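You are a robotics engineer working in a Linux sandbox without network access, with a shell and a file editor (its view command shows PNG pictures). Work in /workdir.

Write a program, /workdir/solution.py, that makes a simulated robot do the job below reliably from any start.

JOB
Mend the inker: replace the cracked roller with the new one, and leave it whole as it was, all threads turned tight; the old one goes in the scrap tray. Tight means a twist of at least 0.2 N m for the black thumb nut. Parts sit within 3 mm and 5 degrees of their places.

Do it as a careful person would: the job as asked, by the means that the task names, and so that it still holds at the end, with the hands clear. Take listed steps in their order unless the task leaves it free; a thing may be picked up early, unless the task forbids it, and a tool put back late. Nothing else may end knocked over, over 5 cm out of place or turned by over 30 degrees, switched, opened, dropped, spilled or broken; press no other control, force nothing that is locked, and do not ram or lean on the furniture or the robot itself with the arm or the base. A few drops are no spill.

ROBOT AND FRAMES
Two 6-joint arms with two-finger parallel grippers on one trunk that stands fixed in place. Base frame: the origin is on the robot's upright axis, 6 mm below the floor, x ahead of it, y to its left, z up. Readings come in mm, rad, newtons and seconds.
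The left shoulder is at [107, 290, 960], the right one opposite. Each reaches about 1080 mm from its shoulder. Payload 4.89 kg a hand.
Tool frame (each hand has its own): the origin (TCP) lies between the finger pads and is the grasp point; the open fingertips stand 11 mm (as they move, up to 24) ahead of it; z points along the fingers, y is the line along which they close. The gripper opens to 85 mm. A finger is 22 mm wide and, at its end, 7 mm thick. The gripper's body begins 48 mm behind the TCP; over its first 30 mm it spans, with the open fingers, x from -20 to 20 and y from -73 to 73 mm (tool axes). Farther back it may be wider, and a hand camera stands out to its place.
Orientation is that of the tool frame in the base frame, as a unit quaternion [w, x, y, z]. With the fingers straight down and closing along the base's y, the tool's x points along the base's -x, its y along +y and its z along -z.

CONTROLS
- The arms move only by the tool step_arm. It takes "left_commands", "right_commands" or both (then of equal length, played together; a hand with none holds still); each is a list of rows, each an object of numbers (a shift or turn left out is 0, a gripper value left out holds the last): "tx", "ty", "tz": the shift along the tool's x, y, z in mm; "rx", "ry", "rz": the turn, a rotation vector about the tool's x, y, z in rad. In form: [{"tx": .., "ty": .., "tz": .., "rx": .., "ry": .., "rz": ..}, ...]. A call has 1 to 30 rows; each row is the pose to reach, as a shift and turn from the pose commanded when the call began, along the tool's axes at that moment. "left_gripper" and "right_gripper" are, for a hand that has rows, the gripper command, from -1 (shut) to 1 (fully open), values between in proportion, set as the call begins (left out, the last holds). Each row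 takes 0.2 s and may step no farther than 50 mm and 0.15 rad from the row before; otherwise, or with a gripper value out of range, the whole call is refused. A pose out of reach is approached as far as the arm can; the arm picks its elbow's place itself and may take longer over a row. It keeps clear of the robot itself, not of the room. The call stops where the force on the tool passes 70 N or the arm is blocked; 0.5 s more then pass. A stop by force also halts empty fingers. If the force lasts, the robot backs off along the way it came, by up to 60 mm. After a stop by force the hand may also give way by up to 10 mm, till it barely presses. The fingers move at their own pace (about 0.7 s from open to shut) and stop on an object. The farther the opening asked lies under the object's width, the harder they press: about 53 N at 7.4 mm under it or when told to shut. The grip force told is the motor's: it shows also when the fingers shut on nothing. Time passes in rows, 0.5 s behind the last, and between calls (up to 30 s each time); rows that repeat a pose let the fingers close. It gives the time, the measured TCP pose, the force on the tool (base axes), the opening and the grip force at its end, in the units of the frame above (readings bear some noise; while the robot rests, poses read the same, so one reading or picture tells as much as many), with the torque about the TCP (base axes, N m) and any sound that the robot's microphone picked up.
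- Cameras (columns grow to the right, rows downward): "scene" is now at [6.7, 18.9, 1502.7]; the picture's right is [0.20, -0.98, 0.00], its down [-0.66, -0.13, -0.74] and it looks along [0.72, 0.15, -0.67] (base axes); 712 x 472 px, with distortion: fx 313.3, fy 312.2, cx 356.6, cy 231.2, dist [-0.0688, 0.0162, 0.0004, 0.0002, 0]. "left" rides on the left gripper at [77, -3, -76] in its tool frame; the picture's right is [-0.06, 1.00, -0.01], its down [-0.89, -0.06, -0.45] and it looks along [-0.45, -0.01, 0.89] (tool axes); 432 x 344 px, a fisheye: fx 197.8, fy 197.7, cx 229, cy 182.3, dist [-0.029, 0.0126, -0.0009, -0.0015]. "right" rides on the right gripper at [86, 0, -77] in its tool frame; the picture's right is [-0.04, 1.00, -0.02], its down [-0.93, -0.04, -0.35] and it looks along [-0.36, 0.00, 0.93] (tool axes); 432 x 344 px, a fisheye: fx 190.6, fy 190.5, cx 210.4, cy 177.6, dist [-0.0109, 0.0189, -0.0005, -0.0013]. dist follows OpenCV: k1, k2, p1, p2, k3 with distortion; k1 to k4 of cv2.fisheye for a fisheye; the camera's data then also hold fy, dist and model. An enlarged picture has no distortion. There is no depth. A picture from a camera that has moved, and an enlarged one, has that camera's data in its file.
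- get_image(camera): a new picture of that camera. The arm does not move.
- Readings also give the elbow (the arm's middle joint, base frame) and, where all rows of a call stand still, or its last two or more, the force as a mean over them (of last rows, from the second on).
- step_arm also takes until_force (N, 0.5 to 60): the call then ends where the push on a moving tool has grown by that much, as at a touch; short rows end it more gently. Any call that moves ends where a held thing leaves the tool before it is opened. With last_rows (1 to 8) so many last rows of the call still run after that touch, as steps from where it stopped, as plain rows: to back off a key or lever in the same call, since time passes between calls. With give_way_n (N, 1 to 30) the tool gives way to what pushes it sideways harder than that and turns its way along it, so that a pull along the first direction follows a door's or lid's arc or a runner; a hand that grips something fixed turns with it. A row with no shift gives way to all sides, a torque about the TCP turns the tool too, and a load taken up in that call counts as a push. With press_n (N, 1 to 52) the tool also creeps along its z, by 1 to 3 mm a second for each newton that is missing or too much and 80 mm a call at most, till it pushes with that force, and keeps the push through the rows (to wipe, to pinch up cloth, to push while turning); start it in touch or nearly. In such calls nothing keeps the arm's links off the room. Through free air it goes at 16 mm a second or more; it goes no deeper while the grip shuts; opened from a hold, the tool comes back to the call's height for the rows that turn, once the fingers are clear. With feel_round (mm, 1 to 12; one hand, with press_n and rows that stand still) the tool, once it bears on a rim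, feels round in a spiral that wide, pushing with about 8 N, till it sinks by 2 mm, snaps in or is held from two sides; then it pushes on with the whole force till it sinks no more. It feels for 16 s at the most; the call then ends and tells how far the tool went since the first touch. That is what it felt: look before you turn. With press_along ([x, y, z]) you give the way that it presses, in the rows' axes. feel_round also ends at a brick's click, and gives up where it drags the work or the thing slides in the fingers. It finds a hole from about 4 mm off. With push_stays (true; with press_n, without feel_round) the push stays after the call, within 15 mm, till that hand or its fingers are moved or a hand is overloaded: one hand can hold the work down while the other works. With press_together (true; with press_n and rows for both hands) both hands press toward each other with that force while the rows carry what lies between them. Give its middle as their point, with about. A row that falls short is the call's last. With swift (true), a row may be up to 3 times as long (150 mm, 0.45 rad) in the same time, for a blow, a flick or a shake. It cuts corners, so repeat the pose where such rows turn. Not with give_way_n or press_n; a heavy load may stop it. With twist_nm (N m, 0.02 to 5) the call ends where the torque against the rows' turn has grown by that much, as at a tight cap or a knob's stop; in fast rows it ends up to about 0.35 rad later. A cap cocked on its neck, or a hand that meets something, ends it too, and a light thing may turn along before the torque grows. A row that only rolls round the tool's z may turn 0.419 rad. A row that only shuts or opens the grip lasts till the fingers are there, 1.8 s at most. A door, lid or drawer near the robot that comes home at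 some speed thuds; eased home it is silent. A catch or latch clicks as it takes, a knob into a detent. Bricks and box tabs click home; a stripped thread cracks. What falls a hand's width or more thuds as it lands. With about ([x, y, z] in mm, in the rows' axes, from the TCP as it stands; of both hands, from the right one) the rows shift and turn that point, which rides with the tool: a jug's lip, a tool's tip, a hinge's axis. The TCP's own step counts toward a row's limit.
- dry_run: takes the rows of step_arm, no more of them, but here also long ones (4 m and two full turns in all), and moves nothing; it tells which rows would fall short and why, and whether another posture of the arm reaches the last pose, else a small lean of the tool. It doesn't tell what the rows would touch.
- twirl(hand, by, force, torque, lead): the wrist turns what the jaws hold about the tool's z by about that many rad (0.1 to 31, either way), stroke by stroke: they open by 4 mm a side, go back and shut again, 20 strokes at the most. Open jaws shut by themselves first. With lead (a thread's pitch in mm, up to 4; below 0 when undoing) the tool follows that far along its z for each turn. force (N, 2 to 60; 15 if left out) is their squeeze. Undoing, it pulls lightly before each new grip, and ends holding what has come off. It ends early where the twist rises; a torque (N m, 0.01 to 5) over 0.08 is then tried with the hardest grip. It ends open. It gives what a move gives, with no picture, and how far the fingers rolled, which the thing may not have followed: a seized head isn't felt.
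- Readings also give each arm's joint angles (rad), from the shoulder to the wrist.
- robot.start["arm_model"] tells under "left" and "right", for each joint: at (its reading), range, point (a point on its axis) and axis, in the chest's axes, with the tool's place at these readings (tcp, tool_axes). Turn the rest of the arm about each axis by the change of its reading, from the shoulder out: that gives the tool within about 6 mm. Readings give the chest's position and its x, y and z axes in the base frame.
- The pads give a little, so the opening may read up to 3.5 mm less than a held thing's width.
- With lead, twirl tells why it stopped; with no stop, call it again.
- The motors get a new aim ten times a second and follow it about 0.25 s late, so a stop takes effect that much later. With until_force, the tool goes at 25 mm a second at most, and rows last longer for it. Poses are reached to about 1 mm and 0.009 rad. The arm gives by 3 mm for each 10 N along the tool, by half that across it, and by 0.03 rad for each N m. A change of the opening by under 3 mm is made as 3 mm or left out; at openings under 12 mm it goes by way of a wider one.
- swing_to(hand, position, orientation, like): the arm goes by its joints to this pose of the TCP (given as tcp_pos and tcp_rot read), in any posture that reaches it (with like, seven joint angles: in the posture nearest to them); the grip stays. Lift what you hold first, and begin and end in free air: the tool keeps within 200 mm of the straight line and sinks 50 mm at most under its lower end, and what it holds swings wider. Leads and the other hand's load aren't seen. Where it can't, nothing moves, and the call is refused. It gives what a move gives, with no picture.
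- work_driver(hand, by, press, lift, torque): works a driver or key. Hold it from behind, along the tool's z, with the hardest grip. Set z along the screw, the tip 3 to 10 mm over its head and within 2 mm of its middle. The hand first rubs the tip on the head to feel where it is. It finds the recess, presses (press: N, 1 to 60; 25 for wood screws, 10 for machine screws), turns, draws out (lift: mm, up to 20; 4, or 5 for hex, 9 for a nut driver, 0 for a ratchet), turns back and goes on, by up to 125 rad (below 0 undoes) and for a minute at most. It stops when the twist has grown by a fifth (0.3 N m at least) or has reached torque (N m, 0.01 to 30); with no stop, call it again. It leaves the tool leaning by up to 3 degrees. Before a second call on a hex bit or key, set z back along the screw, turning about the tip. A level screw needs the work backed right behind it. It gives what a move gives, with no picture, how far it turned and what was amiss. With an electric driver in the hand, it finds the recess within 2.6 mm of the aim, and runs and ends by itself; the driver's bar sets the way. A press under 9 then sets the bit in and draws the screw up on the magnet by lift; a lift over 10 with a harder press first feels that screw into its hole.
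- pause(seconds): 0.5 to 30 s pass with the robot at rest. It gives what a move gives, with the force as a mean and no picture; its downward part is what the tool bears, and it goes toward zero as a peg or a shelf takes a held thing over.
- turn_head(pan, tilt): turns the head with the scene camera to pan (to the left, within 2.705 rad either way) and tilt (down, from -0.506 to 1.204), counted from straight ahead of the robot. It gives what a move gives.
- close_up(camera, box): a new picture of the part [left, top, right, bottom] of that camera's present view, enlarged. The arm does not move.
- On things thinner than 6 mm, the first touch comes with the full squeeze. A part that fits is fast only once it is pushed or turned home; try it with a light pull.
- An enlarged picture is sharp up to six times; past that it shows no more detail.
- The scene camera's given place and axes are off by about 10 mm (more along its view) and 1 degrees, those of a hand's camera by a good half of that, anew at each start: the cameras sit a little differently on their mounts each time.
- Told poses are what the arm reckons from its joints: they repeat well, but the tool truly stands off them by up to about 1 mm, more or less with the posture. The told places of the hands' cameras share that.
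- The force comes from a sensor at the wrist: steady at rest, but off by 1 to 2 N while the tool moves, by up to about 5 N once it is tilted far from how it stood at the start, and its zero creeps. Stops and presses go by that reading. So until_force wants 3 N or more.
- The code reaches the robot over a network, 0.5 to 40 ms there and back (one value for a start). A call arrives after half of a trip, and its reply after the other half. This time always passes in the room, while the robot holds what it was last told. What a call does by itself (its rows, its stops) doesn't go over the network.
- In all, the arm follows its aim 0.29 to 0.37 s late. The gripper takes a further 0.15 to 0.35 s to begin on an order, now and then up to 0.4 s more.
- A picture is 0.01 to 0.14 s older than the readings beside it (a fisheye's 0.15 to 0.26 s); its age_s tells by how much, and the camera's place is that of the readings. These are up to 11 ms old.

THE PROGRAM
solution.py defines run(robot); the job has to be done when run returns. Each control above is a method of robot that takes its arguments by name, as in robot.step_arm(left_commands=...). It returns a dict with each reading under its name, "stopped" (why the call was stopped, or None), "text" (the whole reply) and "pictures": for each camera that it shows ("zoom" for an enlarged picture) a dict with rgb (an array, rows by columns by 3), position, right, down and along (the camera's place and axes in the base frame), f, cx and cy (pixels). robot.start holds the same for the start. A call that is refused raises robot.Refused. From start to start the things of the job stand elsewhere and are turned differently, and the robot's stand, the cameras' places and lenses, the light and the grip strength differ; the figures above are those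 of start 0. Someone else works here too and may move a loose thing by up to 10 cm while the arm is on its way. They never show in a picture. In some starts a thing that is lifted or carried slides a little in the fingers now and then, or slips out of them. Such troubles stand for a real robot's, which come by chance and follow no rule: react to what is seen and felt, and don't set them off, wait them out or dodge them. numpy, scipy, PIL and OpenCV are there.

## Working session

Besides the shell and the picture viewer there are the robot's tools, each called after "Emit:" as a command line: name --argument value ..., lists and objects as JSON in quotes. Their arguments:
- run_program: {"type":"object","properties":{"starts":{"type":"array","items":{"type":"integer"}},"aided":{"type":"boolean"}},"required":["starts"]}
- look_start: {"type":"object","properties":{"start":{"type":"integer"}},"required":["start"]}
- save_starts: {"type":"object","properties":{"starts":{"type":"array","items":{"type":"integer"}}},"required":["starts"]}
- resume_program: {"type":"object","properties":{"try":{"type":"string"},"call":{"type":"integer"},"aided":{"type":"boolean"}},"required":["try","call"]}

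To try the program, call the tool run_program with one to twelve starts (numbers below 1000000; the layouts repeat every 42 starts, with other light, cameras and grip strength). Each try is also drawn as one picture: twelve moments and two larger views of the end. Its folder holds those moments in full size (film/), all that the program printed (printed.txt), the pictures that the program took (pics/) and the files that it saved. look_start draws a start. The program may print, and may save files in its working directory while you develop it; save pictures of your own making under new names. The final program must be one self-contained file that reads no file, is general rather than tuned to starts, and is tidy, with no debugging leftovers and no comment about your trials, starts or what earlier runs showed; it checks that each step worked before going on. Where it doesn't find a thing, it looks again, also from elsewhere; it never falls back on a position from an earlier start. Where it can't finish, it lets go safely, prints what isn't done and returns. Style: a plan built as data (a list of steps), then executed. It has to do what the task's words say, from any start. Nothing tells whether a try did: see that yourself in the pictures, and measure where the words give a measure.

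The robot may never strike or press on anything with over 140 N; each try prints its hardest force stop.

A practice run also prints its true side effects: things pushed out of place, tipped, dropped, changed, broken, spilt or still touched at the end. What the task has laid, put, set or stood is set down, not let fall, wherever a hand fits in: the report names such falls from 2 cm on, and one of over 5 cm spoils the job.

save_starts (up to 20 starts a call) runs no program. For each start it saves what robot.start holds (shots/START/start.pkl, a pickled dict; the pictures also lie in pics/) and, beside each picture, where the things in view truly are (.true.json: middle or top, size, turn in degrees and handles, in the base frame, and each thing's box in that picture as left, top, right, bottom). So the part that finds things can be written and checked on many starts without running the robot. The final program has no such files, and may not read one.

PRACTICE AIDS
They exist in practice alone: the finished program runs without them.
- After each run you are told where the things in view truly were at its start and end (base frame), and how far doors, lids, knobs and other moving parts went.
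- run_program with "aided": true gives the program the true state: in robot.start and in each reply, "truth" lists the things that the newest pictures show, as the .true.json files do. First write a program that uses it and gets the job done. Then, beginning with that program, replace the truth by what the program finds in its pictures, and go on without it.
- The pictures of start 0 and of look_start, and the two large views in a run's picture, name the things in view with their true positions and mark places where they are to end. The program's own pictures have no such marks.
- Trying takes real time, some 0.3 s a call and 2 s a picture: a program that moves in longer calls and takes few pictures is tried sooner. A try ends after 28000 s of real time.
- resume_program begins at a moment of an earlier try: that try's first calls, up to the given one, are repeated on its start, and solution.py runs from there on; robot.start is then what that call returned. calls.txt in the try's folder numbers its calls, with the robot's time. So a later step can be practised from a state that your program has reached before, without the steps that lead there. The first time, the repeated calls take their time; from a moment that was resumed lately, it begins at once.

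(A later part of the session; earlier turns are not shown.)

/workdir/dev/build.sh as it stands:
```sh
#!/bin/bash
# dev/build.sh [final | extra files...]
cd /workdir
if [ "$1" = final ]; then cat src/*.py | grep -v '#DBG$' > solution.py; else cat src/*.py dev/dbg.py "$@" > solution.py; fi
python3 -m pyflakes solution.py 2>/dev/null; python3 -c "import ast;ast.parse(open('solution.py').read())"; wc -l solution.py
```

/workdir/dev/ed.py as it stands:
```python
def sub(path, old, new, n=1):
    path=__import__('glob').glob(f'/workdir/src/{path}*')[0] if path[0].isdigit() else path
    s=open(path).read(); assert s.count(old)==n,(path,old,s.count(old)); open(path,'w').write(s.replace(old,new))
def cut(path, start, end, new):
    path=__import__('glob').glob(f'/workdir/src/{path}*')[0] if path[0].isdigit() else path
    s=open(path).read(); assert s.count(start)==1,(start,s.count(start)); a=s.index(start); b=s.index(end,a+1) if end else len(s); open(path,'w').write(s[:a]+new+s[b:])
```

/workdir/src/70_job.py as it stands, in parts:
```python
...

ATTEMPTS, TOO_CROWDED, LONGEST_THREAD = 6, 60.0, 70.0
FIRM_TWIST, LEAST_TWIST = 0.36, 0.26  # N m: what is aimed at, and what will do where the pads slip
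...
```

```bash
cd /workdir && grep -v '^  view' runs/018_start7/log.txt | grep -v '^    #' | sed -e 's/  */ /g' -e 's/array//g' | cut -c1-220
```

```text
 choice 5.09 ('left', ([-11.65, 0. , 19.69, 0. , -0.79, 0. ]), ([ 0., 0., -20.]))
 route [0.]
 confirm left nut 0.55 [ 0.15 0.01 -0.4 -0. 0. 0. ] [683.2 58.69 752.69] truth [684.0, 58.0, 754.0] yaw 167.0 tilt 0
 route [5.47 0.41]
 in hand left nut 0.68 [ 5.15 0.05 0.61 0.09 1.35 -0. ] [683.29 57.61 775.11] truth [683.0, 57.0, 780.0] yaw 90.0 tilt 90
 in hand left nut 0.68 [-0.16 0.35 -0.05 0.03 -0.41 0. ] [683.5 58.28 780.76] truth [683.0, 58.0, 786.0] yaw 90.0 tilt 89
 lowered False [ 0.26 0.19 -5.46]
 confirm left nut 0.63 [-0.07 -3.33 0.22 0.31 0. -0. ] [679.91 58.11 760.58] truth [680.0, 57.0, 760.0] yaw 90.0 tilt 90
 choice 5.73 ('left', ([-13.65, 0. , -16.9 , -0. , -2.36, -0. ]), ([0., 0., 0.]))
 route [0.03]
 confirm left nut 0.46 [ 0.43 -0.66 -0.77 1.71 0. -0. ] [679.25 58.88 760.15] truth [680.0, 57.0, 760.0] yaw 90.0 tilt 90
 route [1.92 0.42]
 in hand left nut 0.52 [ 0.79 0.22 1.11 -0. 0.67 -0.01] [683.73 59.25 774.3 ] truth [684.0, 59.0, 775.0] yaw 67.0 tilt 178
 lowered True [ 0.26 -0.34 -1.56]
 confirm left nut 0.5 [-0.29 -0.14 1.08 0. 0. 0.28] [683.09 58.07 754.31] truth [683.0, 58.0, 754.0] yaw 69.0 tilt 180
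STEP 0 find calls 33 wall 68 cpu 5
 route [1.51 1.91 0.85 0.86]
 examine [683.09 58.07 749.81] 0.89 [682.61 58.78 755.85] [ -4.61 -0.88 -29.83]
 route [0.23 0.63 0.6 ]
 weigh 0.0 0.67 4.1 [682.17 58.18 749.49]
 weigh 0.0 0.65 3.8 [682.03 58.32 749.61]
 weigh 0.65 0.35 0.8 [678.56 59.37 755.01]
 weigh 1.57 0.32 1.0 [678.26 58.79 757.49]
 weigh 3.14 0.53 0.5 [682.26 58.48 753.9 ]
 route [0.03]
 examine [802.87 100.75 914.47] 0.24 [806.73 82.9 928.58] [-66.01 68.72 69.76]
 found left nut 0.53 [682.26 58.48 753.9 ] [-163.01 76.34 0. ] 3.141592653589793 0.0 truth [683.0, 58.0, 754.0] yaw 69.0 tilt 180
 choice 6.0 ('left', ([-13.41, 0. , -16.87, -0. , -2.19, -0. ]), ([ 0., 0., 40.]))
 route [4181.97 57.93 0.65]
 confirm left nut 0.51 [-0.44 -0.17 0.01 -0. 0. -0.48] [682.11 58.93 753.89] truth [683.0, 58.0, 754.0] yaw 69.0 tilt 180
 route [1.1 0.41]
 in hand left nut 0.54 [ 1.14 0.24 1.56 0.2 4.6 -0.01] [684.43 57.32 779.5 ] truth [684.0, 57.0, 780.0] yaw -44.0 tilt 90
 route [0.01]
 in hand left nut 0.54 [ 0.04 -0.38 0.09 0.04 -1.16 -0. ] [683.2 57.85 780.4 ] truth [683.0, 57.0, 781.0] yaw 3.0 tilt 85
 lowered True [-0.07 0.36 -1.55]
 confirm left nut 0.46 [ 0.83 1.74 -2.18 2.89 0. -0. ] [681.04 60.08 759.67] truth [683.0, 59.0, 759.0] yaw 1.0 tilt 90
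 choice 3399.24 ('left', ([-14.37, 0. , 16.77, 0. , -0.79, 0. ]), ([0., 0., 0.]))
MISHAP 60 no hand has room to move the left nut
 route [0.55 0.95 0.61]
 examine [681.04 60.08 749.81] 0.75 [682.53 59.84 757.64] [-0.73 87.99 0.67]
 route [0.09]
 weigh 1.54 0.59 0.0 [682.2 59.98 758.66]
 weigh 0.0 0.34 1.3 [686.87 59.93 754.7 ]
 weigh 0.65 0.34 1.7 [684.78 60.2 757.53]
 weigh 1.57 0.61 0.3 [686.66 60.05 758.78]
 weigh 3.14 0.2 1.9 [691.23 58.65 755.32]
 found left nut 0.61 [686.66 60.05 758.78] [ 126.76 1.14 -126.76] 1.5707963267948966 0.0 truth [683.0, 59.0, 759.0] yaw 1.0 tilt 90
 choice 4.52 ('left', ([-14.37, -0. , 16.77, -1.2 , -0. , 2.9 ]), ([0., 0., 0.]))
 route [0.]
 confirm left nut 0.56 [-0.05 0.01 -0.13 -0.75 -0. 0. ] [686.79 60.05 758.83] truth [683.0, 59.0, 759.0] yaw 1.0 tilt 90
 route [2.81 0.41]
 in hand left nut 0.76 [ 0.52 -0.4 -0.45 -0. -7.52 0.01] [683.57 59.09 775.09] truth [684.0, 58.0, 780.0] yaw 255.0 tilt 180
 in hand left nut 0.65 [-0.75 0.2 0.31 0. 6.06 0. ] [683.01 57.79 775.45] truth [683.0, 58.0, 780.0] yaw 255.0 tilt 172
 in hand left nut 0.75 [-0.01 0.49 -0.16 0. 2.72 -0.01] [682.71 58.94 775.37] truth [683.0, 59.0, 780.0] yaw 255.0 tilt 179
 lowered True [-0.15 0.31 -1.83]
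 confirm left nut 0.59 [ 0.11 -0.8 -0.3 0. 0. 0.21] [684.03 58.48 755.08] truth [684.0, 58.0, 754.0] yaw 256.0 tilt 180
 choice 0.12 ('left', ([-0. , 0. , 18.78, 0. , -0. , 0. ]), ([ -0., -0., -120.]))
 route [0.02]
 confirm left nut 0.52 [ 1.99 2.63 -0.03 0. 0. 1.63] [681.38 60.43 755.05] truth [684.0, 58.0, 754.0] yaw 256.0 tilt 180
 in hand left nut 0.67 [ 3.08 -0.06 -6.26 -0.14 0.7 -0. ] [686.1 57.62 767.26] truth [686.0, 57.0, 772.0] yaw 255.0 tilt 180
 in hand left nut 0.71 [-0.24 0.03 0.53 -0.08 0.33 0.01] [682.79 58.52 773.54] truth [683.0, 58.0, 778.0] yaw 255.0 tilt 179
 lowered True [ 0.46 -0.01 -4.13]
 confirm left nut 0.53 [-1.72 1.48 -0.01 0. 0. -1.95] [681.5 59.83 753.37] truth [684.0, 58.0, 754.0] yaw 255.0 tilt 180
STEP 1 spill calls 105 wall 210 cpu 23
 choice 0.5 ('right', ([-0. , -0. , 14.03, 0. , -0. , 1.57]), ([0., 0., 0.]))
 route [0.]
 route [0.17]
 confirm bridge 0.28 [ 7.24 -12.06 -0.52 0.03 0.01 -0.15] [615.39 1.85 759.94] truth [617.0, -53.0, 756.0] yaw 0.0 tilt 0
```

```bash
cd /workdir && python3 - <<'E'
import sys; sys.path.insert(0,'dev')
from ed import *
sub('70','ATTEMPTS, TOO_CROWDED, LONGEST_THREAD = 6,','ATTEMPTS, TOO_CROWDED, LONGEST_THREAD = 8,')
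E
dev/build.sh; df -h /workdir | tail -1; du -sh runs; nproc
```

```text
1863 solution.py
/dev/vda        252G  5.0G   77G   7% /
3.5G	runs
2
```

Emit:
run_program --starts '[1,2,3,4,6,8,10,11,13,14,15,17]' --aided true

```text
start 1: the program ran to its end; ended at 799 s after 423 calls; force stops 0; side effects: none; picture: runs/019_start1/film.png
truly, at the start (base frame, mm): cream rider roller middle [813.0, -71.0, 875.0], turned -89.0 degrees; copper roller middle [813.0, -71.0, 844.0], turned -89.0 degrees; new roller middle [806.0, -371.0, 769.0], turned -89.0 degrees; aluminium bridge middle [813.0, -71.0, 894.0], turned -89.0 degrees; black thumb nut middle [812.0, 16.0, 911.0], turned -89.0 degrees; black thumb nut middle [815.0, -157.0, 911.0], turned -89.0 degrees; cracked roller middle [813.0, -71.0, 806.0], turned -89.0 degrees; scrap tray inside top [835.0, 228.0, 738.0], turned -108.0 degrees
truly, at the end (base frame, mm): cream rider roller middle [813.0, -71.0, 875.0], turned -89.0 degrees; copper roller middle [814.0, -71.0, 844.0], turned -89.0 degrees; new roller middle [813.0, -70.0, 806.0], turned -89.0 degrees; aluminium bridge middle [814.0, -70.0, 894.0], turned -89.0 degrees; black thumb nut middle [812.0, 16.0, 911.0], turned -63.0 degrees; black thumb nut middle [815.0, -157.0, 911.0], turned -70.0 degrees; cracked roller middle [835.0, 229.0, 759.0], turned -108.0 degrees; scrap tray inside top [835.0, 228.0, 738.0], turned -108.0 degrees
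The inker is mended.

start 2: the program ran to its end; ended at 961 s after 494 calls; force stops 0; side effects: none; picture: runs/019_start2/film.png
truly, at the start (base frame, mm): cream rider roller middle [810.0, -36.0, 896.0], turned -96.0 degrees; copper roller middle [810.0, -36.0, 862.0], turned -96.0 degrees; new roller middle [765.0, -333.0, 779.0], turned -96.0 degrees; aluminium bridge middle [810.0, -36.0, 916.0], turned -96.0 degrees; black thumb nut middle [821.0, 58.0, 935.0], turned -96.0 degrees; black thumb nut middle [800.0, -131.0, 935.0], turned -96.0 degrees; cracked roller middle [810.0, -36.0, 820.0], turned -96.0 degrees; scrap tray inside top [899.0, 244.0, 745.0], turned -106.0 degrees
truly, at the end (base frame, mm): cream rider roller middle [811.0, -36.0, 895.0], turned -96.0 degrees; copper roller middle [811.0, -36.0, 862.0], turned -96.0 degrees; new roller middle [810.0, -36.0, 820.0], turned -96.0 degrees; aluminium bridge middle [810.0, -36.0, 916.0], turned -96.0 degrees; black thumb nut middle [821.0, 58.0, 935.0], turned 179.0 degrees; black thumb nut middle [800.0, -131.0, 935.0], turned 177.0 degrees; cracked roller middle [903.0, 242.0, 769.0], turned -106.0 degrees; scrap tray inside top [899.0, 244.0, 745.0], turned -106.0 degrees
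Mishap: the cream roller did not stay in its place.
The inker is mended.

start 3: the program ran to its end; ended at 840 s after 450 calls; force stops 0; side effects: none; picture: runs/019_start3/film.png
truly, at the start (base frame, mm): cream rider roller middle [777.0, -109.0, 881.0], turned -101.0 degrees; copper roller middle [777.0, -109.0, 851.0], turned -101.0 degrees; new roller middle [702.0, -400.0, 777.0], turned -101.0 degrees; aluminium bridge middle [777.0, -109.0, 899.0], turned -101.0 degrees; black thumb nut middle [793.0, -26.0, 916.0], turned -101.0 degrees; black thumb nut middle [760.0, -192.0, 916.0], turned -101.0 degrees; cracked roller middle [777.0, -109.0, 813.0], turned -101.0 degrees; scrap tray inside top [877.0, 193.0, 747.0], turned -119.0 degrees
truly, at the end (base frame, mm): cream rider roller middle [777.0, -109.0, 881.0], turned -101.0 degrees; copper roller middle [777.0, -108.0, 851.0], turned -102.0 degrees; new roller middle [776.0, -108.0, 813.0], turned -101.0 degrees; aluminium bridge middle [777.0, -108.0, 899.0], turned -101.0 degrees; black thumb nut middle [793.0, -26.0, 916.0], turned -85.0 degrees; black thumb nut middle [760.0, -192.0, 916.0], turned -82.0 degrees; cracked roller middle [875.0, 192.0, 768.0], turned -118.0 degrees; scrap tray inside top [877.0, 193.0, 747.0], turned -119.0 degrees; spray bottle middle [569.0, -607.0, 878.0], turned 108.0 degrees
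The inker is mended.

start 4: the program ran to its end; ended at 925 s after 432 calls; force stops 0; side effects: none; picture: runs/019_start4/film.png
truly, at the start (base frame, mm): cream rider roller middle [834.0, 14.0, 893.0], turned -92.0 degrees; copper roller middle [834.0, 14.0, 860.0], turned -92.0 degrees; new roller middle [817.0, -286.0, 780.0], turned -92.0 degrees; aluminium bridge middle [834.0, 14.0, 912.0], turned -92.0 degrees; black thumb nut middle [837.0, 106.0, 930.0], turned -92.0 degrees; black thumb nut middle [831.0, -78.0, 930.0], turned -92.0 degrees; cracked roller middle [834.0, 14.0, 819.0], turned -92.0 degrees; scrap tray inside top [894.0, 320.0, 746.0], turned -90.0 degrees
truly, at the end (base frame, mm): cream rider roller middle [833.0, 13.0, 892.0], turned -92.0 degrees; copper roller middle [834.0, 14.0, 860.0], turned -92.0 degrees; new roller middle [834.0, 15.0, 819.0], turned -92.0 degrees; aluminium bridge middle [834.0, 15.0, 912.0], turned -92.0 degrees; black thumb nut middle [837.0, 106.0, 931.0], turned -31.0 degrees; black thumb nut middle [797.0, 56.0, 763.0], turned -1.0 degrees; cracked roller middle [890.0, 320.0, 769.0], turned -92.0 degrees; scrap tray inside top [894.0, 320.0, 746.0], turned -90.0 degrees
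Mishap: the right arm stopped in row 11 (right hand): the held thing left the tool; the commanded pose is now the measured one.
Mishap: no hand has room to move the right nut.
Mishap: no hand has room to move the right nut.
Mishap: no hand has room to move the right nut.
Mishap: no hand has room to move the right nut.
Mishap: no hand has room to move the right nut.
Mishap: no hand has room to move the right nut.
Mishap: no hand has room to move the right nut.
Stopped: the right nut could not be moved. Not done: right nut to inker

start 6: the program ran to its end; ended at 889 s after 457 calls; force stops 0; side effects: none; picture: runs/019_start6/film.png
truly, at the start (base frame, mm): cream rider roller middle [785.0, -17.0, 873.0], turned -92.0 degrees; copper roller middle [785.0, -17.0, 842.0], turned -92.0 degrees; new roller middle [763.0, -316.0, 766.0], turned -92.0 degrees; aluminium bridge middle [785.0, -17.0, 891.0], turned -92.0 degrees; black thumb nut middle [788.0, 70.0, 908.0], turned -92.0 degrees; black thumb nut middle [782.0, -104.0, 908.0], turned -92.0 degrees; cracked roller middle [785.0, -17.0, 803.0], turned -92.0 degrees; scrap tray inside top [837.0, 302.0, 736.0], turned -82.0 degrees; scrap tray middle [837.0, 302.0, 753.0], turned -82.0 degrees
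truly, at the end (base frame, mm): cream rider roller middle [785.0, -16.0, 872.0], turned -92.0 degrees; copper roller middle [786.0, -16.0, 842.0], turned -92.0 degrees; new roller middle [786.0, -16.0, 803.0], turned -92.0 degrees; aluminium bridge middle [785.0, -17.0, 891.0], turned -92.0 degrees; black thumb nut middle [788.0, 70.0, 908.0], turned -92.0 degrees; black thumb nut middle [782.0, -104.0, 908.0], turned -105.0 degrees; cracked roller middle [841.0, 301.0, 757.0], turned -82.0 degrees; scrap tray inside top [837.0, 301.0, 736.0], turned -82.0 degrees
Mishap: the right arm stopped in row 29 (right hand): the held thing left the tool; the commanded pose is now the measured one.
The inker is mended.

start 8: the program ran to its end; ended at 896 s after 453 calls; force stops 0; side effects: none; picture: runs/019_start8/film.png
truly, at the start (base frame, mm): cream rider roller middle [785.0, -72.0, 898.0], turned -96.0 degrees; copper roller middle [785.0, -72.0, 864.0], turned -96.0 degrees; new roller middle [741.0, -369.0, 779.0], turned -96.0 degrees; aluminium bridge middle [785.0, -72.0, 919.0], turned -96.0 degrees; black thumb nut middle [796.0, 24.0, 938.0], turned -96.0 degrees; black thumb nut middle [774.0, -168.0, 938.0], turned -96.0 degrees; cracked roller middle [785.0, -72.0, 821.0], turned -96.0 degrees; scrap tray inside top [842.0, 232.0, 745.0], turned -111.0 degrees
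truly, at the end (base frame, mm): cream rider roller middle [785.0, -71.0, 898.0], turned -97.0 degrees; copper roller middle [786.0, -72.0, 864.0], turned -96.0 degrees; new roller middle [784.0, -72.0, 821.0], turned -96.0 degrees; aluminium bridge middle [785.0, -71.0, 919.0], turned -96.0 degrees; black thumb nut middle [796.0, 24.0, 938.0], turned -94.0 degrees; black thumb nut middle [774.0, -168.0, 938.0], turned -103.0 degrees; cracked roller middle [843.0, 233.0, 768.0], turned -110.0 degrees; scrap tray inside top [843.0, 232.0, 745.0], turned -111.0 degrees
Mishap: the right arm stopped in row 6 (right hand): the held thing left the tool; the commanded pose is now the measured one.
The inker is mended.

start 10: the program ran to its end; ended at 811 s after 433 calls; force stops 0; side effects: none; picture: runs/019_start10/film.png
truly, at the start (base frame, mm): cream rider roller middle [784.0, -6.0, 884.0], turned -90.0 degrees; copper roller middle [784.0, -6.0, 853.0], turned -90.0 degrees; new roller middle [767.0, -306.0, 778.0], turned -90.0 degrees; aluminium bridge middle [784.0, -6.0, 902.0], turned -90.0 degrees; black thumb nut middle [785.0, 80.0, 919.0], turned -90.0 degrees; black thumb nut middle [784.0, -92.0, 919.0], turned -90.0 degrees; cracked roller middle [784.0, -6.0, 815.0], turned -90.0 degrees; scrap tray inside top [801.0, 307.0, 748.0], turned -103.0 degrees
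truly, at the end (base frame, mm): cream rider roller middle [785.0, -5.0, 884.0], turned -91.0 degrees; copper roller middle [785.0, -6.0, 853.0], turned -90.0 degrees; new roller middle [784.0, -5.0, 815.0], turned -91.0 degrees; aluminium bridge middle [784.0, -6.0, 902.0], turned -90.0 degrees; black thumb nut middle [785.0, 80.0, 919.0], turned -170.0 degrees; black thumb nut middle [784.0, -92.0, 919.0], turned 177.0 degrees; cracked roller middle [798.0, 306.0, 768.0], turned -103.0 degrees; scrap tray inside top [801.0, 307.0, 748.0], turned -103.0 degrees; tall can with yellow ink middle [704.0, -572.0, 820.0], turned -113.0 degrees
The inker is mended.

start 11: the program ran to its end; ended at 843 s after 448 calls; force stops 0; side effects: none; picture: runs/019_start11/film.png
truly, at the start (base frame, mm): cream rider roller middle [805.0, -168.0, 887.0], turned -102.0 degrees; copper roller middle [805.0, -168.0, 855.0], turned -102.0 degrees; new roller middle [729.0, -458.0, 776.0], turned -102.0 degrees; aluminium bridge middle [805.0, -168.0, 906.0], turned -102.0 degrees; black thumb nut middle [824.0, -80.0, 924.0], turned -102.0 degrees; black thumb nut middle [787.0, -256.0, 924.0], turned -102.0 degrees; cracked roller middle [805.0, -168.0, 815.0], turned -102.0 degrees; scrap tray inside top [886.0, 124.0, 745.0], turned -99.0 degrees
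truly, at the end (base frame, mm): cream rider roller middle [805.0, -167.0, 887.0], turned -102.0 degrees; copper roller middle [806.0, -167.0, 855.0], turned -102.0 degrees; new roller middle [805.0, -167.0, 815.0], turned -102.0 degrees; aluminium bridge middle [805.0, -168.0, 906.0], turned -102.0 degrees; black thumb nut middle [824.0, -80.0, 924.0], turned 127.0 degrees; black thumb nut middle [787.0, -256.0, 924.0], turned 108.0 degrees; cracked roller middle [891.0, 124.0, 767.0], turned -102.0 degrees; scrap tray inside top [886.0, 124.0, 745.0], turned -99.0 degrees
The inker is mended.

start 13: the program ran to its end; ended at 798 s after 397 calls; force stops 0; side effects: none; picture: runs/019_start13/film.png
truly, at the start (base frame, mm): cream rider roller middle [769.0, 161.0, 881.0], turned -81.0 degrees; copper roller middle [769.0, 161.0, 849.0], turned -81.0 degrees; new roller middle [808.0, -136.0, 770.0], turned -81.0 degrees; aluminium bridge middle [769.0, 161.0, 900.0], turned -81.0 degrees; black thumb nut middle [754.0, 251.0, 918.0], turned -81.0 degrees; black thumb nut middle [784.0, 72.0, 918.0], turned -81.0 degrees; cracked roller middle [769.0, 161.0, 809.0], turned -81.0 degrees; scrap tray inside top [763.0, 472.0, 737.0], turned -84.0 degrees
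truly, at the end (base frame, mm): cream rider roller middle [768.0, 161.0, 881.0], turned -81.0 degrees; copper roller middle [768.0, 161.0, 849.0], turned -81.0 degrees; new roller middle [769.0, 162.0, 809.0], turned -80.0 degrees; aluminium bridge middle [770.0, 161.0, 900.0], turned -81.0 degrees; black thumb nut middle [754.0, 251.0, 918.0], turned 84.0 degrees; black thumb nut middle [784.0, 72.0, 918.0], turned 67.0 degrees; cracked roller middle [762.0, 473.0, 759.0], turned -85.0 degrees; scrap tray inside top [763.0, 472.0, 737.0], turned -84.0 degrees
The inker is mended.

start 14: the program ran to its end; ended at 822 s after 430 calls; force stops 0; side effects: none; picture: runs/019_start14/film.png
truly, at the start (base frame, mm): cream rider roller middle [768.0, 141.0, 893.0], turned -78.0 degrees; copper roller middle [768.0, 141.0, 861.0], turned -78.0 degrees; new roller middle [818.0, -155.0, 784.0], turned -78.0 degrees; aluminium bridge middle [768.0, 141.0, 912.0], turned -78.0 degrees; black thumb nut middle [749.0, 228.0, 930.0], turned -78.0 degrees; black thumb nut middle [787.0, 54.0, 930.0], turned -78.0 degrees; cracked roller middle [768.0, 141.0, 822.0], turned -78.0 degrees; scrap tray inside top [735.0, 469.0, 752.0], turned -74.0 degrees; spray bottle middle [497.0, 565.0, 883.0], turned -152.0 degrees
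truly, at the end (base frame, mm): cream rider roller middle [768.0, 140.0, 893.0], turned -77.0 degrees; copper roller middle [767.0, 140.0, 861.0], turned -78.0 degrees; new roller middle [768.0, 141.0, 822.0], turned -78.0 degrees; aluminium bridge middle [768.0, 140.0, 912.0], turned -78.0 degrees; black thumb nut middle [749.0, 228.0, 930.0], turned -119.0 degrees; black thumb nut middle [787.0, 54.0, 930.0], turned 168.0 degrees; cracked roller middle [732.0, 469.0, 774.0], turned -78.0 degrees; scrap tray inside top [736.0, 469.0, 752.0], turned -74.0 degrees; spray bottle middle [497.0, 565.0, 883.0], turned -152.0 degrees
The inker is mended.

start 15: the program ran to its end; ended at 977 s after 490 calls; force stops 0; side effects: none; picture: runs/019_start15/film.png
truly, at the start (base frame, mm): cream rider roller middle [800.0, 30.0, 880.0], turned -95.0 degrees; copper roller middle [800.0, 30.0, 850.0], turned -95.0 degrees; new roller middle [757.0, -267.0, 775.0], turned -95.0 degrees; aluminium bridge middle [800.0, 30.0, 898.0], turned -95.0 degrees; black thumb nut middle [808.0, 115.0, 915.0], turned -95.0 degrees; black thumb nut middle [792.0, -55.0, 915.0], turned -95.0 degrees; cracked roller middle [800.0, 30.0, 812.0], turned -95.0 degrees; scrap tray inside top [847.0, 311.0, 745.0], turned -84.0 degrees
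truly, at the end (base frame, mm): cream rider roller middle [800.0, 29.0, 880.0], turned -95.0 degrees; copper roller middle [801.0, 31.0, 849.0], turned -95.0 degrees; new roller middle [800.0, 31.0, 812.0], turned -95.0 degrees; aluminium bridge middle [800.0, 30.0, 898.0], turned -95.0 degrees; black thumb nut middle [808.0, 115.0, 915.0], turned -77.0 degrees; black thumb nut middle [792.0, -55.0, 915.0], turned -75.0 degrees; cracked roller middle [847.0, 309.0, 766.0], turned -84.0 degrees; scrap tray inside top [847.0, 311.0, 745.0], turned -84.0 degrees
Mishap: the left arm stopped in row 5 (left hand): the held thing left the tool; the commanded pose is now the measured one.
Mishap: the right arm stopped in row 8 (right hand): the held thing left the tool; the commanded pose is now the measured one.
The inker is mended.

start 17: the program ran to its end; ended at 928 s after 459 calls; force stops 0; side effects: none; picture: runs/019_start17/film.png
truly, at the start (base frame, mm): cream rider roller middle [769.0, -11.0, 882.0], turned -91.0 degrees; copper roller middle [769.0, -11.0, 851.0], turned -91.0 degrees; new roller middle [749.0, -311.0, 773.0], turned -91.0 degrees; aluminium bridge middle [769.0, -11.0, 901.0], turned -91.0 degrees; black thumb nut middle [770.0, 78.0, 919.0], turned -91.0 degrees; black thumb nut middle [767.0, -100.0, 919.0], turned -91.0 degrees; cracked roller middle [769.0, -11.0, 811.0], turned -91.0 degrees; scrap tray inside top [786.0, 296.0, 741.0], turned -97.0 degrees
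truly, at the end (base frame, mm): cream rider roller middle [769.0, -11.0, 882.0], turned -91.0 degrees; copper roller middle [768.0, -11.0, 850.0], turned -91.0 degrees; new roller middle [768.0, -10.0, 811.0], turned -91.0 degrees; aluminium bridge middle [769.0, -11.0, 901.0], turned -91.0 degrees; black thumb nut middle [770.0, 78.0, 919.0], turned 32.0 degrees; black thumb nut middle [767.0, -100.0, 919.0], turned 24.0 degrees; cracked roller middle [784.0, 293.0, 763.0], turned -98.0 degrees; scrap tray inside top [786.0, 296.0, 741.0], turned -97.0 degrees
Mishap: the right arm stopped in row 15 (right hand): the held thing left the tool; the commanded pose is now the measured one.
Mishap: the bridge does not go down.
The inker is mended.
```

```bash
cd /workdir && for r in runs/019_*; do echo "$r: $(grep '  twist' $r/log.txt | sed 's/  */ /g' | tr '\n' ' ')"; done; echo; grep -n -A22 'MISHAP' runs/019_start4/log.txt | grep -v '  view' | sed -e 's/  */ /g' -e 's/array//g' | cut -c1-220 | head -40
```

```text
runs/019_start1:  twist 26 [0.02 0. 0.04 0.2 0.26 0.13 0.14 0.32 0.29 0.68]  twist 25 [0.02 0.02 0.01 0.02 0.02 0.07 0.16 0.25 0.01 0.41] 
runs/019_start10:  twist 34 [0.03 0.03 0.03 0.02 0.03 0.02 0.02 0.11 0.17 0.41]  twist 37 [ 0.02 0.02 -0. 0.03 0.05 0.1 0.15 0.23 0.33 0.38] 
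runs/019_start11:  twist 6 [0. 0.04 0.03 0.11 0.22 0.38]  twist 10 [0. 0.03 0.03 0.06 0.12 0.3 0.36 0.35 0.36 0.47] 
runs/019_start13:  twist 10 [0. 0.03 0.03 0.03 0.02 0.03 0.07 0.29 0.33 0.38]  twist 12 [0.01 0.01 0.01 0.02 0.04 0.1 0.16 0.3 0.35 0.48] 
runs/019_start14:  twist 30 [-0.01 -0.01 -0.01 0.01 -0.01 0. -0.02 0.12 0.16 0.38]  twist 5 [0. 0.23 0.31 0.14 0.41] 
runs/019_start15:  twist 30 [0.03 0.03 0.02 0.02 0.02 0.02 0.12 0.26 0.29 0.42]  twist 28 [0.03 0.03 0.03 0.06 0.11 0.18 0.21 0.29 0.28 0.51] 
runs/019_start17:  twist 15 [0.02 0.03 0.03 0.02 0.01 0.12 0.28 0.25 0.34 0.4 ]  twist 14 [0.03 0.05 0.02 0.02 0.03 0.03 0.04 0.13 0.14 0.37] 
runs/019_start2:  twist 36 [0.02 0.01 0.01 0.02 0.02 0.13 0.3 0.34 0.34 0.41]  twist 38 [ 0.06 0.05 -0. 0.03 0.05 0.12 0.1 0.33 0.29 0.4 ] 
runs/019_start3:  twist 25 [0.01 0.01 0. 0. 0.14 0.26 0.12 0.36 0.27 0.5 ]  twist 24 [0.02 0.03 0.03 0.04 0.03 0.04 0.12 0.18 0.16 0.41] 
runs/019_start4:  twist 19 [0.02 0.02 0.02 0.01 0.01 0.01 0.02 0.17 0.19 0.4 ] 
runs/019_start6:  twist 29 [0.02 0.04 0.03 0. 0.01 0.08 0.21 0.35 0.32 0.37]  twist 29 [ 0.01 0.01 -0. 0.01 0.06 0.11 0.25 0.32 0.34 0.37] 
runs/019_start8:  twist 27 [0.01 0.05 0.02 0.01 0.05 0.02 0.04 0.13 0.31 0.37]  twist 29 [0.05 0.03 0.05 0.03 0.03 0.1 0.2 0.25 0.31 0.37] 

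461:MISHAP 366 the right arm stopped in row 11 (right hand): the held thing left the tool; the commanded pose is now the measured one
462- #368 733.7 r 1 {'gripper': 0.03} [813.9 -74.1 990.4] err [-0.1 0. 0.1] 0.002 F [ 0.3 0. -0.3] M [-0.02 0.05 0. ] w 43.5 0.0 
463- #369 735.5 r 6 {} [ 814.3 -74.2 1040.6] err [ 0.33 -0.02 0.3 ] 0.002 F [ 0.3 -0.1 -0.4] M [ 0.01 0.02 -0.02] w 43.5 0.0 
464- route [0.13]
465- #370 737.2 r 5 {'gripper': 1.0} [ 840.9 -78.2 1068.9] err [0.49 0.43 0.88] 0.007 F [-0.5 0. -0.6] M [ 0. -0.09 0.02] w 85.3 0.0 
467- examine [831.07 -78.33 920.94] 0.35 [ 887.49 -118.29 931.8 ] [ 79.9 61.65 -80.03]
468- route [0.01]
469- #373 745.5 r 14 {'gripper': 1.0} [ 825.1 -109.8 1064.7] err [0.53 0. 0.12] 0.005 F [ 1. -0.7 -0.9] M [0.14 0.12 0.1 ] w 84.8 0.0 
471- weigh 1.57 0.2 0.0 [ 886.16 -118.29 932.66]
472- weigh 0.0 0.08 5.1 [ 872.11 -110.45 746.64]
473- weigh 0.65 0.19 6.0 [ 874.01 -108.87 751.4 ]
474- weigh 1.57 0.19 6.0 [ 874.66 -104.62 753.62]
475- weigh 3.14 0.22 5.0 [ 871.63 -105.97 747.66]
476- route [0.01]
477- #376 752.6 r 20 {} [ 520.4 -600.3 1231. ] err [ 0.4 -0.3 1. ] 0.005 F [ 0.6 0.1 -0.2] M [ 0. 0.09 -0.02] w 85.3 0.0 
479- patches scene [(([811., 56.]), 1650.0), (([ 778., -279.]), 1475.0), (([982., 317.]), 700.0), (([893., 432.]), 375.0)] truth [837.0, 106.0, 931.0] yaw 59.0 tilt 0
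480- route [5962.25 5962.65 5962.82 2.38 2.15 3.75 30.35]
481- #378 759.2 r 28 {'gripper': 1.0} [817.5 6.2 882.1] err [ 0.05 0.21 -0.22] 0.003 F [ 0.4 -0.4 0. ] M [ 0.05 0.04 -0.01] w 84.8 0.1 
483- examine [810.57 55.51 744.21] 0.82 [795.67 54.65 760.27] [ 3.41 6.83 177.94]
--
494:MISHAP 383 no hand has room to move the right nut
495- route [0.24]
496- #384 777.0 r 26 {} [ 520.1 -600.4 1231.4] err [ 0.1 -0.4 1.4] 0.005 F [ 0.4 -0.1 -0.1] M [0.03 0.06 0. ] w 85.3 0.1 
498- patches scene [(([810., 60.]), 1650.0), (([ 778., -282.]), 1425.0), (([981., 314.]), 650.0), (([895., 432.]), 275.0)] truth [797.0, 56.0, 763.0] yaw 89.0 tilt 0
499- route [5963.86 5964.26 5963.61 1.93]
500- #386 783.9 r 30 {'gripper': 1.0} [812.6 69. 891.6] err [0.22 0.07 0.31] 0.005 F [ 1.2 -0.4 0. ] M [0.05 0.11 0.06] w 85.3 1.0 
502- examine [810.49 59.78 744.21] 0.8 [796.21 56.21 760.53] [ 1.2 1.94 57.89]
503- route [5963.95 5964.35 5963.64 1.92]
504- #389 793.1 r 22 {'gripper': 1.0} [778.4 60.6 888.1] err [ 0.03 -0.22 0.25] 0.003 F [-0.5 -1.3 -1.3] M [ 0.17 -0.18 0.15] w 84.8 0.0 
506- weigh 0.0 0.71 0.0 [796.31 55.33 762.16]
507- weigh 0.0 0.7 1.6 [796.39 55.37 762.15]
508- weigh 0.65 0.32 0.9 [795.86 54.78 764.11]
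509- weigh 1.57 0.3 1.2 [795.61 55.33 767.32]
510- weigh 3.14 0.41 6.3 [796.42 55.47 766.93]
511- found right nut 0.7 [796.39 55.37 762.15] [ 0. 0. -41.97] 0.0 0.0 truth [797.0, 56.0, 763.0] yaw 89.0 tilt 0
512- choice 224.48 ('right', ([-5. , 0. , 20.07, 0. , -0.24, 0. ]), ([ 0., 0., 40.]))
513:MISHAP 391 no hand has room to move the right nut
514- route [0.25]
515- #392 802.0 r 26 {} [ 520.4 -600. 1231.3] err [0.4 0. 1.3] 0.002 F [ 0.2 -0.1 0.2] M [0.02 0.02 0. ] w 84.8 0.1 
517- patches scene [(([811., 57.]), 1550.0), (([ 778., -282.]), 1475.0), (([981., 314.]), 650.0), (([895., 432.]), 275.0)] truth [797.0, 56.0, 763.0] yaw 89.0 tilt 0
```

View /workdir/runs/019_start4/film.png

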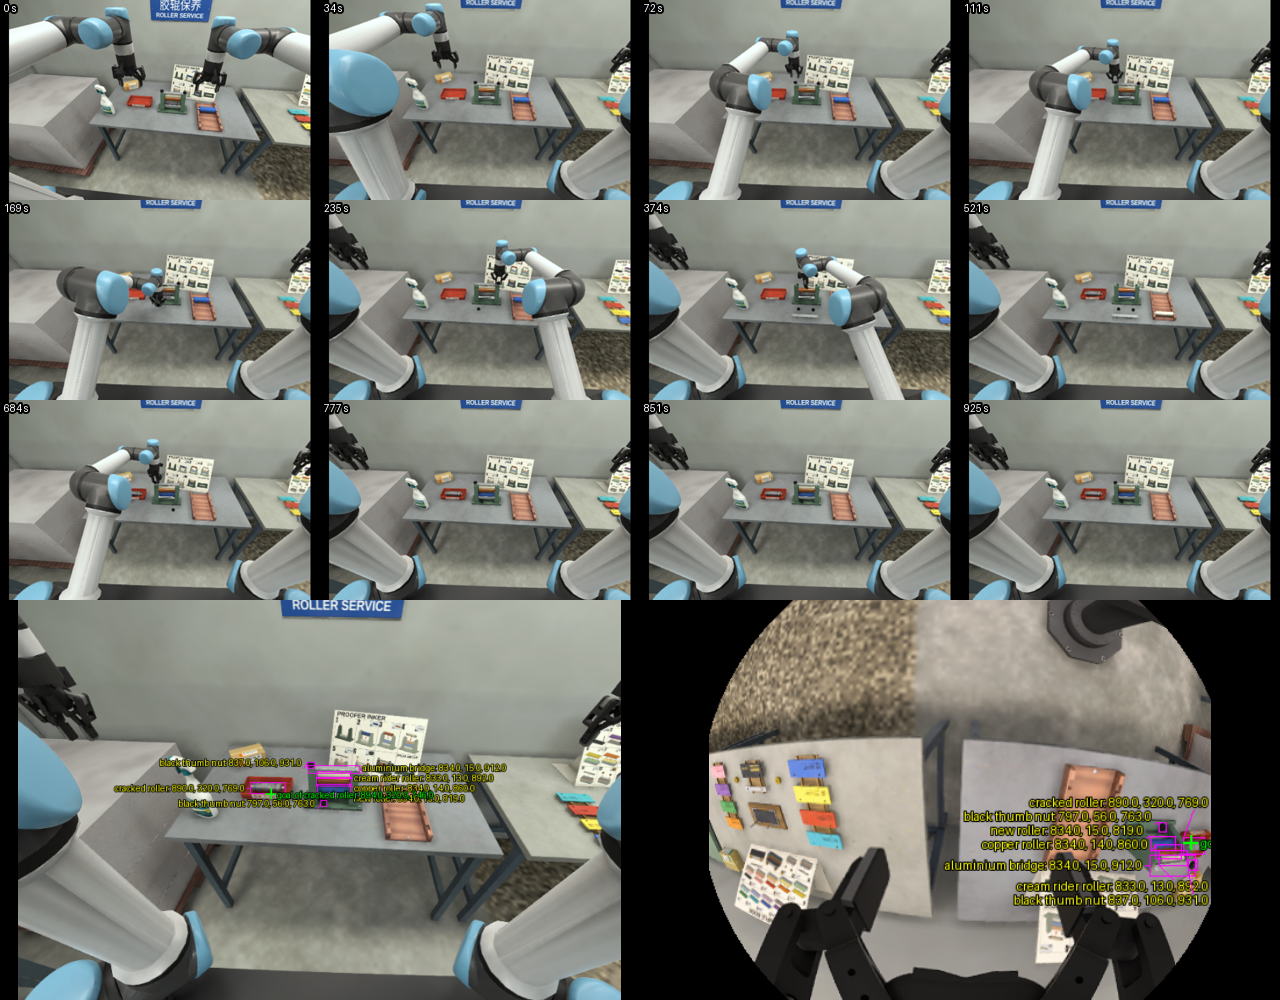

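```bash
cd /workdir && for r in 2 17; do echo == $r; grep -n -B22 -A14 'MISHAP.*\(did not stay\|does not go\)' runs/019_start$r/log.txt | grep -v '  view' | sed -e 's/  */ /g' -e 's/array//g' | cut -c1-200; done
```

```text
== 2
203- confirm bridge 0.91 [0.32 1.87 0.14 0.12 0.01 0.07] [617.45 -13.91 754.59] truth [617.0, -12.0, 752.0] yaw -6.0 tilt 0
204-STEP 3 cream roller aside calls 178 wall 417 cpu 15
205- choice 0.18 ('right', ([-0. , -0. , 8.56, 0. , -0. , 1.57]), ([ 0., -4., 0.]))
206- route [5961.96 5962.36 5962.56 1. ]
207- #179 365.5 r 16 {'gripper': 0.08} [808.8 -36.4 955.9] err [0.1 1.1 0.04] 0.003 F [-0.3 0.1 0. ] M [ 0. -0.05 0.02] w 46.0 0.1 
209- confirm cream roller 0.83 [-0.32 -0.92 0.09 0.13 -0. -0.12] [810.26 -38.6 894.49] truth [810.0, -36.0, 896.0] yaw -6.0 tilt 0
210- #182 370.1 r 10 {'until_force': 6} [809.8 -37.4 903.2] err [0.14 1.15 0.17] 0.009 F [0. 0.2 0.3] M [ 0. -0.01 0.02] w 46.0 0.1 
211- #183 371.6 r 1 {'gripper': -1.0} [809.8 -37.4 903. ] err [ 0.14 1.15 -0.03] 0.009 F [0. 0.4 0.4] M [-0.04 0. 0.01] w 29.2 69.5 
212- #184 374.5 r 8 {'until_force': 25} [810.3 -36.4 949.7] err [ 0.54 1.34 -0.07] 0.003 F [-0.3 0. -1.6] M [ 0.01 -0.03 0.01] w 29.2 69.7 
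213- route [5962. 5962.4 5962.6 1.13 1.01]
214- #185 380.0 r 22 {} [ 607.9 -317.3 814.1] err [ 1.32 1.19 -1.58] 0.005 F [-0.2 -0.1 -1.2] M [ 0.02 -0.02 0. ] w 29.2 69.8 
216- in hand cream roller 0.81 [-0.13 -1.27 -0.29 -0.64 -0. -0.03] [ 607.65 -318.51 805.34] truth [608.0, -317.0, 807.0] yaw -6.0 tilt 4
217- holder 0.8 [ 0.5 1.35 0.87 0. 0. -0.12]
218- #188 382.8 r 3 {} [ 609. -314.4 802.8] err [ 1.49 1.41 -1.06] 0.004 F [-0.7 0.1 -1.1] M [-0.01 -0.11 0.03] w 29.2 69.8 
219- #189 384.9 r 12 {'until_force': 6} [ 609.3 -314.5 787. ] err [1.79 1.31 0.01] 0.004 F [-0.2 0.3 1.3] M [-0.15 0.06 0. ] w 29.2 69.3 stopped in row 7 (right hand): TOUCH; the commanded pose now li
220- lowered True [1.79 1.31 1.07]
221- #190 386.3 r 1 {'gripper': 0.08} [ 609.3 -314.5 787. ] err [1.79 1.31 0.01] 0.004 F [-0.1 0.2 0.3] M [-0.01 0. 0.02] w 46.0 0.0 
222- #191 388.2 r 6 {} [ 608.5 -314.4 839.5] err [ 0.99 1.41 -0.45] 0.004 F [-0.6 0.6 -0.3] M [-0.07 -0.07 0.01] w 46.0 0.0 
224- confirm cream roller 0.84 [ 2.48 1.24 0.36 0.13 -0. 0.16] [ 609.86 -316.01 777.43] truth [610.0, -314.0, 779.0] yaw -6.0 tilt 11
225:MISHAP 193 the cream roller did not stay in its place
226- route [0.]
227- #194 391.1 r 4 {'gripper': 1.0} [ 621.1 -269.5 904.9] err [0.52 0.99 0.19] 0.009 F [-0.5 -0.6 0.3] M [ 0.1 -0.08 0.02] w 85.2 0.0 
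229- examine [ 606.58 -318.49 758.31] 0.77 [ 609.24 -316.63 776.2 ] [-0.39 0.03 -6.39]
230- route [0.]
231- #197 398.9 r 20 {'gripper': 1.0} [ 585.2 -294. 910.2] err [ 0.71 1.15 -0.04] 0.008 F [-0.9 0.1 -0.8] M [ 0.06 -0.16 0. ] w 85.2 0.0 
233- weigh 0.0 0.73 0.4 [ 609.68 -315.05 779.55]
234- weigh 0.0 0.7 3.2 [ 609.73 -314.97 779.38]
235- weigh 0.0 0.33 6.6 [ 624.7 -318.75 761.08]
236- found cream roller 0.73 [ 609.68 -315.05 779.55] [-0.79 0.04 -6.81] 0.0 7.572425768084004 truth [610.0, -314.0, 779.0] yaw -6.0 tilt 11
237- choice 0.15 ('right', ([-0. , -0. , 8.56, 0. , -0. , 1.57]), ([0., 0., 0.]))
238- route [0.]
239- #200 405.9 r 21 {'gripper': 0.08} [ 611. -313.8 841.1] err [1.31 1.13 0.03] 0.009 F [-0.3 0.4 0. ] M [-0.05 -0.03 0.01] w 46.0 0.1 
== 17
382- #302 607.4 r 5 {'until_force': 25} [571. -7.1 785. ] err [-1.34 -0.12 0.69] 0.002 F [ 1. -0.5 -1.9] M [ 0.07 0.16 -0.03] w 23.6 81.2 
383- route [5962.07 5962.41 5962.59 0.86]
384- #303 611.3 r 16 {} [767.7 -11.6 961.3] err [-0.56 -0.34 -0.03] 0.002 F [ 0.1 -1. -0.7] M [ 0.12 0.03 -0.01] w 23.6 80.7 
386- in hand bridge 0.8 [-0.08 0.28 -2.66 0.27 -0.01 -0.13] [767.55 -11.29 944.75] truth [768.0, -11.0, 940.0] yaw -1.0 tilt 0
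387- holder 0.75 [0.23 0.28 0.04 0. 0. 0.09]
388- #306 614.0 r 3 {} [767.4 -11.4 950.9] err [-1.17 -0.21 -0.13] 0.007 F [ 0.1 -0.4 -1.2] M [0.05 0.05 0. ] w 23.6 81.0 
389- line up 1.4777109442876508
390- #307 615.1 r 2 {} [768.6 -11.5 949.3] err [-0.68 -0.44 -0.33] 0.004 F [ 0. -0.7 -1.6] M [ 0.09 0.03 -0.01] w 23.6 80.7 
391- line up 0.5914791052897499
392- #308 616.2 r 2 {} [768.5 -10.5 947.7] err [-0.76 0.37 -0.53] 0.004 F [ 0. -0.8 -1.1] M [ 0.09 0.03 -0.02] w 23.6 80.8 
393- line up 0.755762380865022
394- #309 617.3 r 2 {} [768.7 -11.3 946.8] err [-0.61 -0.01 -0.03] 0.007 F [-0.2 -1. -1.5] M [ 0.14 0.01 -0.02] w 23.6 80.9 
395- #310 620.6 r 18 {'until_force': 6} [768.9 -10.7 925.8] err [-0.41 0.59 -0. ] 0.007 F [ 0.1 -0.1 0.3] M [ 0.09 0.1 -0.1 ] w 23.6 80.9 stopped in row 14 (right hand): TOUCH; the commanded pose now 
396- lowered True [0.33 0.49 3.1 ]
397- #311 622.3 r 9 {'until_force': 9} [768.9 -10.6 925.8] err [-0.41 0.69 -0. ] 0.007 F [-0.2 -0.7 0.3] M [ 0.22 0.03 -0.1 ] w 23.6 80.9 stopped in row 6 (right hand): TOUCH; the commanded pose now l
398- lowered True [0.33 0.59 3.1 ]
399- #312 624.4 r 9 {'until_force': 13} [768.9 -11.1 925.7] err [-0.41 0.19 -0.01] 0.007 F [0.1 0.4 0.3] M [-0.06 0.09 -0.04] w 23.6 81.1 stopped in row 8 (right hand): TOUCH; the commanded pose now l
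400- lowered True [0.33 0.09 3. ]
401- #313 627.0 r 9 {'until_force': 18} [768.8 -11.1 925.7] err [-0.51 0.19 -0.01] 0.008 F [-0.1 -0.8 1.1] M [ 0.19 0.04 -0.01] w 23.6 81.2 stopped in row 9 (right hand): TOUCH; the commanded pose now
402- lowered True [0.23 0.09 3. ]
403- #314 628.9 r 4 {'until_force': 25} [768.9 -11.6 955.7] err [-0.41 -0.31 -0.33] 0.004 F [-0.3 -0.8 -1.9] M [ 0.1 0. -0.03] w 23.6 80.5 
404:MISHAP 314 the bridge does not go down
405- #316 631.0 r 2 {} [767.9 -11.5 963.5] err [-0.44 -0.03 -0.49] 0.005 F [ 0.8 -1. -1.9] M [ 0.12 0.13 -0.02] w 23.6 80.0 
407- in hand bridge 0.81 [-0.18 -0.32 -3.24 0.1 -0.02 -0.1 ] [767.59 -11.69 943.51] truth [768.0, -12.0, 939.0] yaw -1.0 tilt 1
408- holder 0.77 [ 0.12 0.2 -0.12 0. 0. 0.12]
409- #319 633.6 r 3 {} [767.9 -11.6 953.5] err [-0.75 -0.69 -0.61] 0.004 F [-0.3 -0.8 -0.5] M [ 0.1 -0.02 -0.01] w 23.6 80.8 
410- line up 1.0926710418975745
411- #320 634.7 r 2 {} [767.9 -10.8 952.6] err [-1.2 -0.3 -0.11] 0.006 F [ 0.5 -0.6 -0.9] M [ 0.07 0.07 -0.01] w 23.6 80.7 
412- line up 1.4026807840177753
413- #321 635.8 r 2 {} [769.1 -10.6 951.3] err [-0.45 -0.03 -0.01] 0.01 F [ 0. -1. -0.9] M [ 0.13 0.01 -0.02] w 23.6 80.9 
414- line up 0.9911760002341907
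415- #322 636.9 r 2 {} [768.8 -11. 949.5] err [-0.48 -0.24 -0.41] 0.009 F [ 0.3 -0.8 -1. ] M [ 0.08 0.07 -0.01] w 23.6 80.7 
416- #323 640.8 r 18 {'until_force': 6} [769.2 -10.8 925.7] err [-0.08 -0.04 0.01] 0.008 F [-0.2 -0.8 1.3] M [ 0.03 0.07 -0.07] w 23.6 80.5 stopped in row 16 (right hand): TOUCH; the commanded pose no
417- lowered True [ 0.55 0.11 -0.08]
418- #324 642.1 r 1 {'gripper': -0.07} [769.2 -10.8 925.7] err [-0.08 -0.04 0.01] 0.009 F [ 0.2 -1.1 0.6] M [ 0.14 0.05 -0.01] w 39.6 0.1 
```

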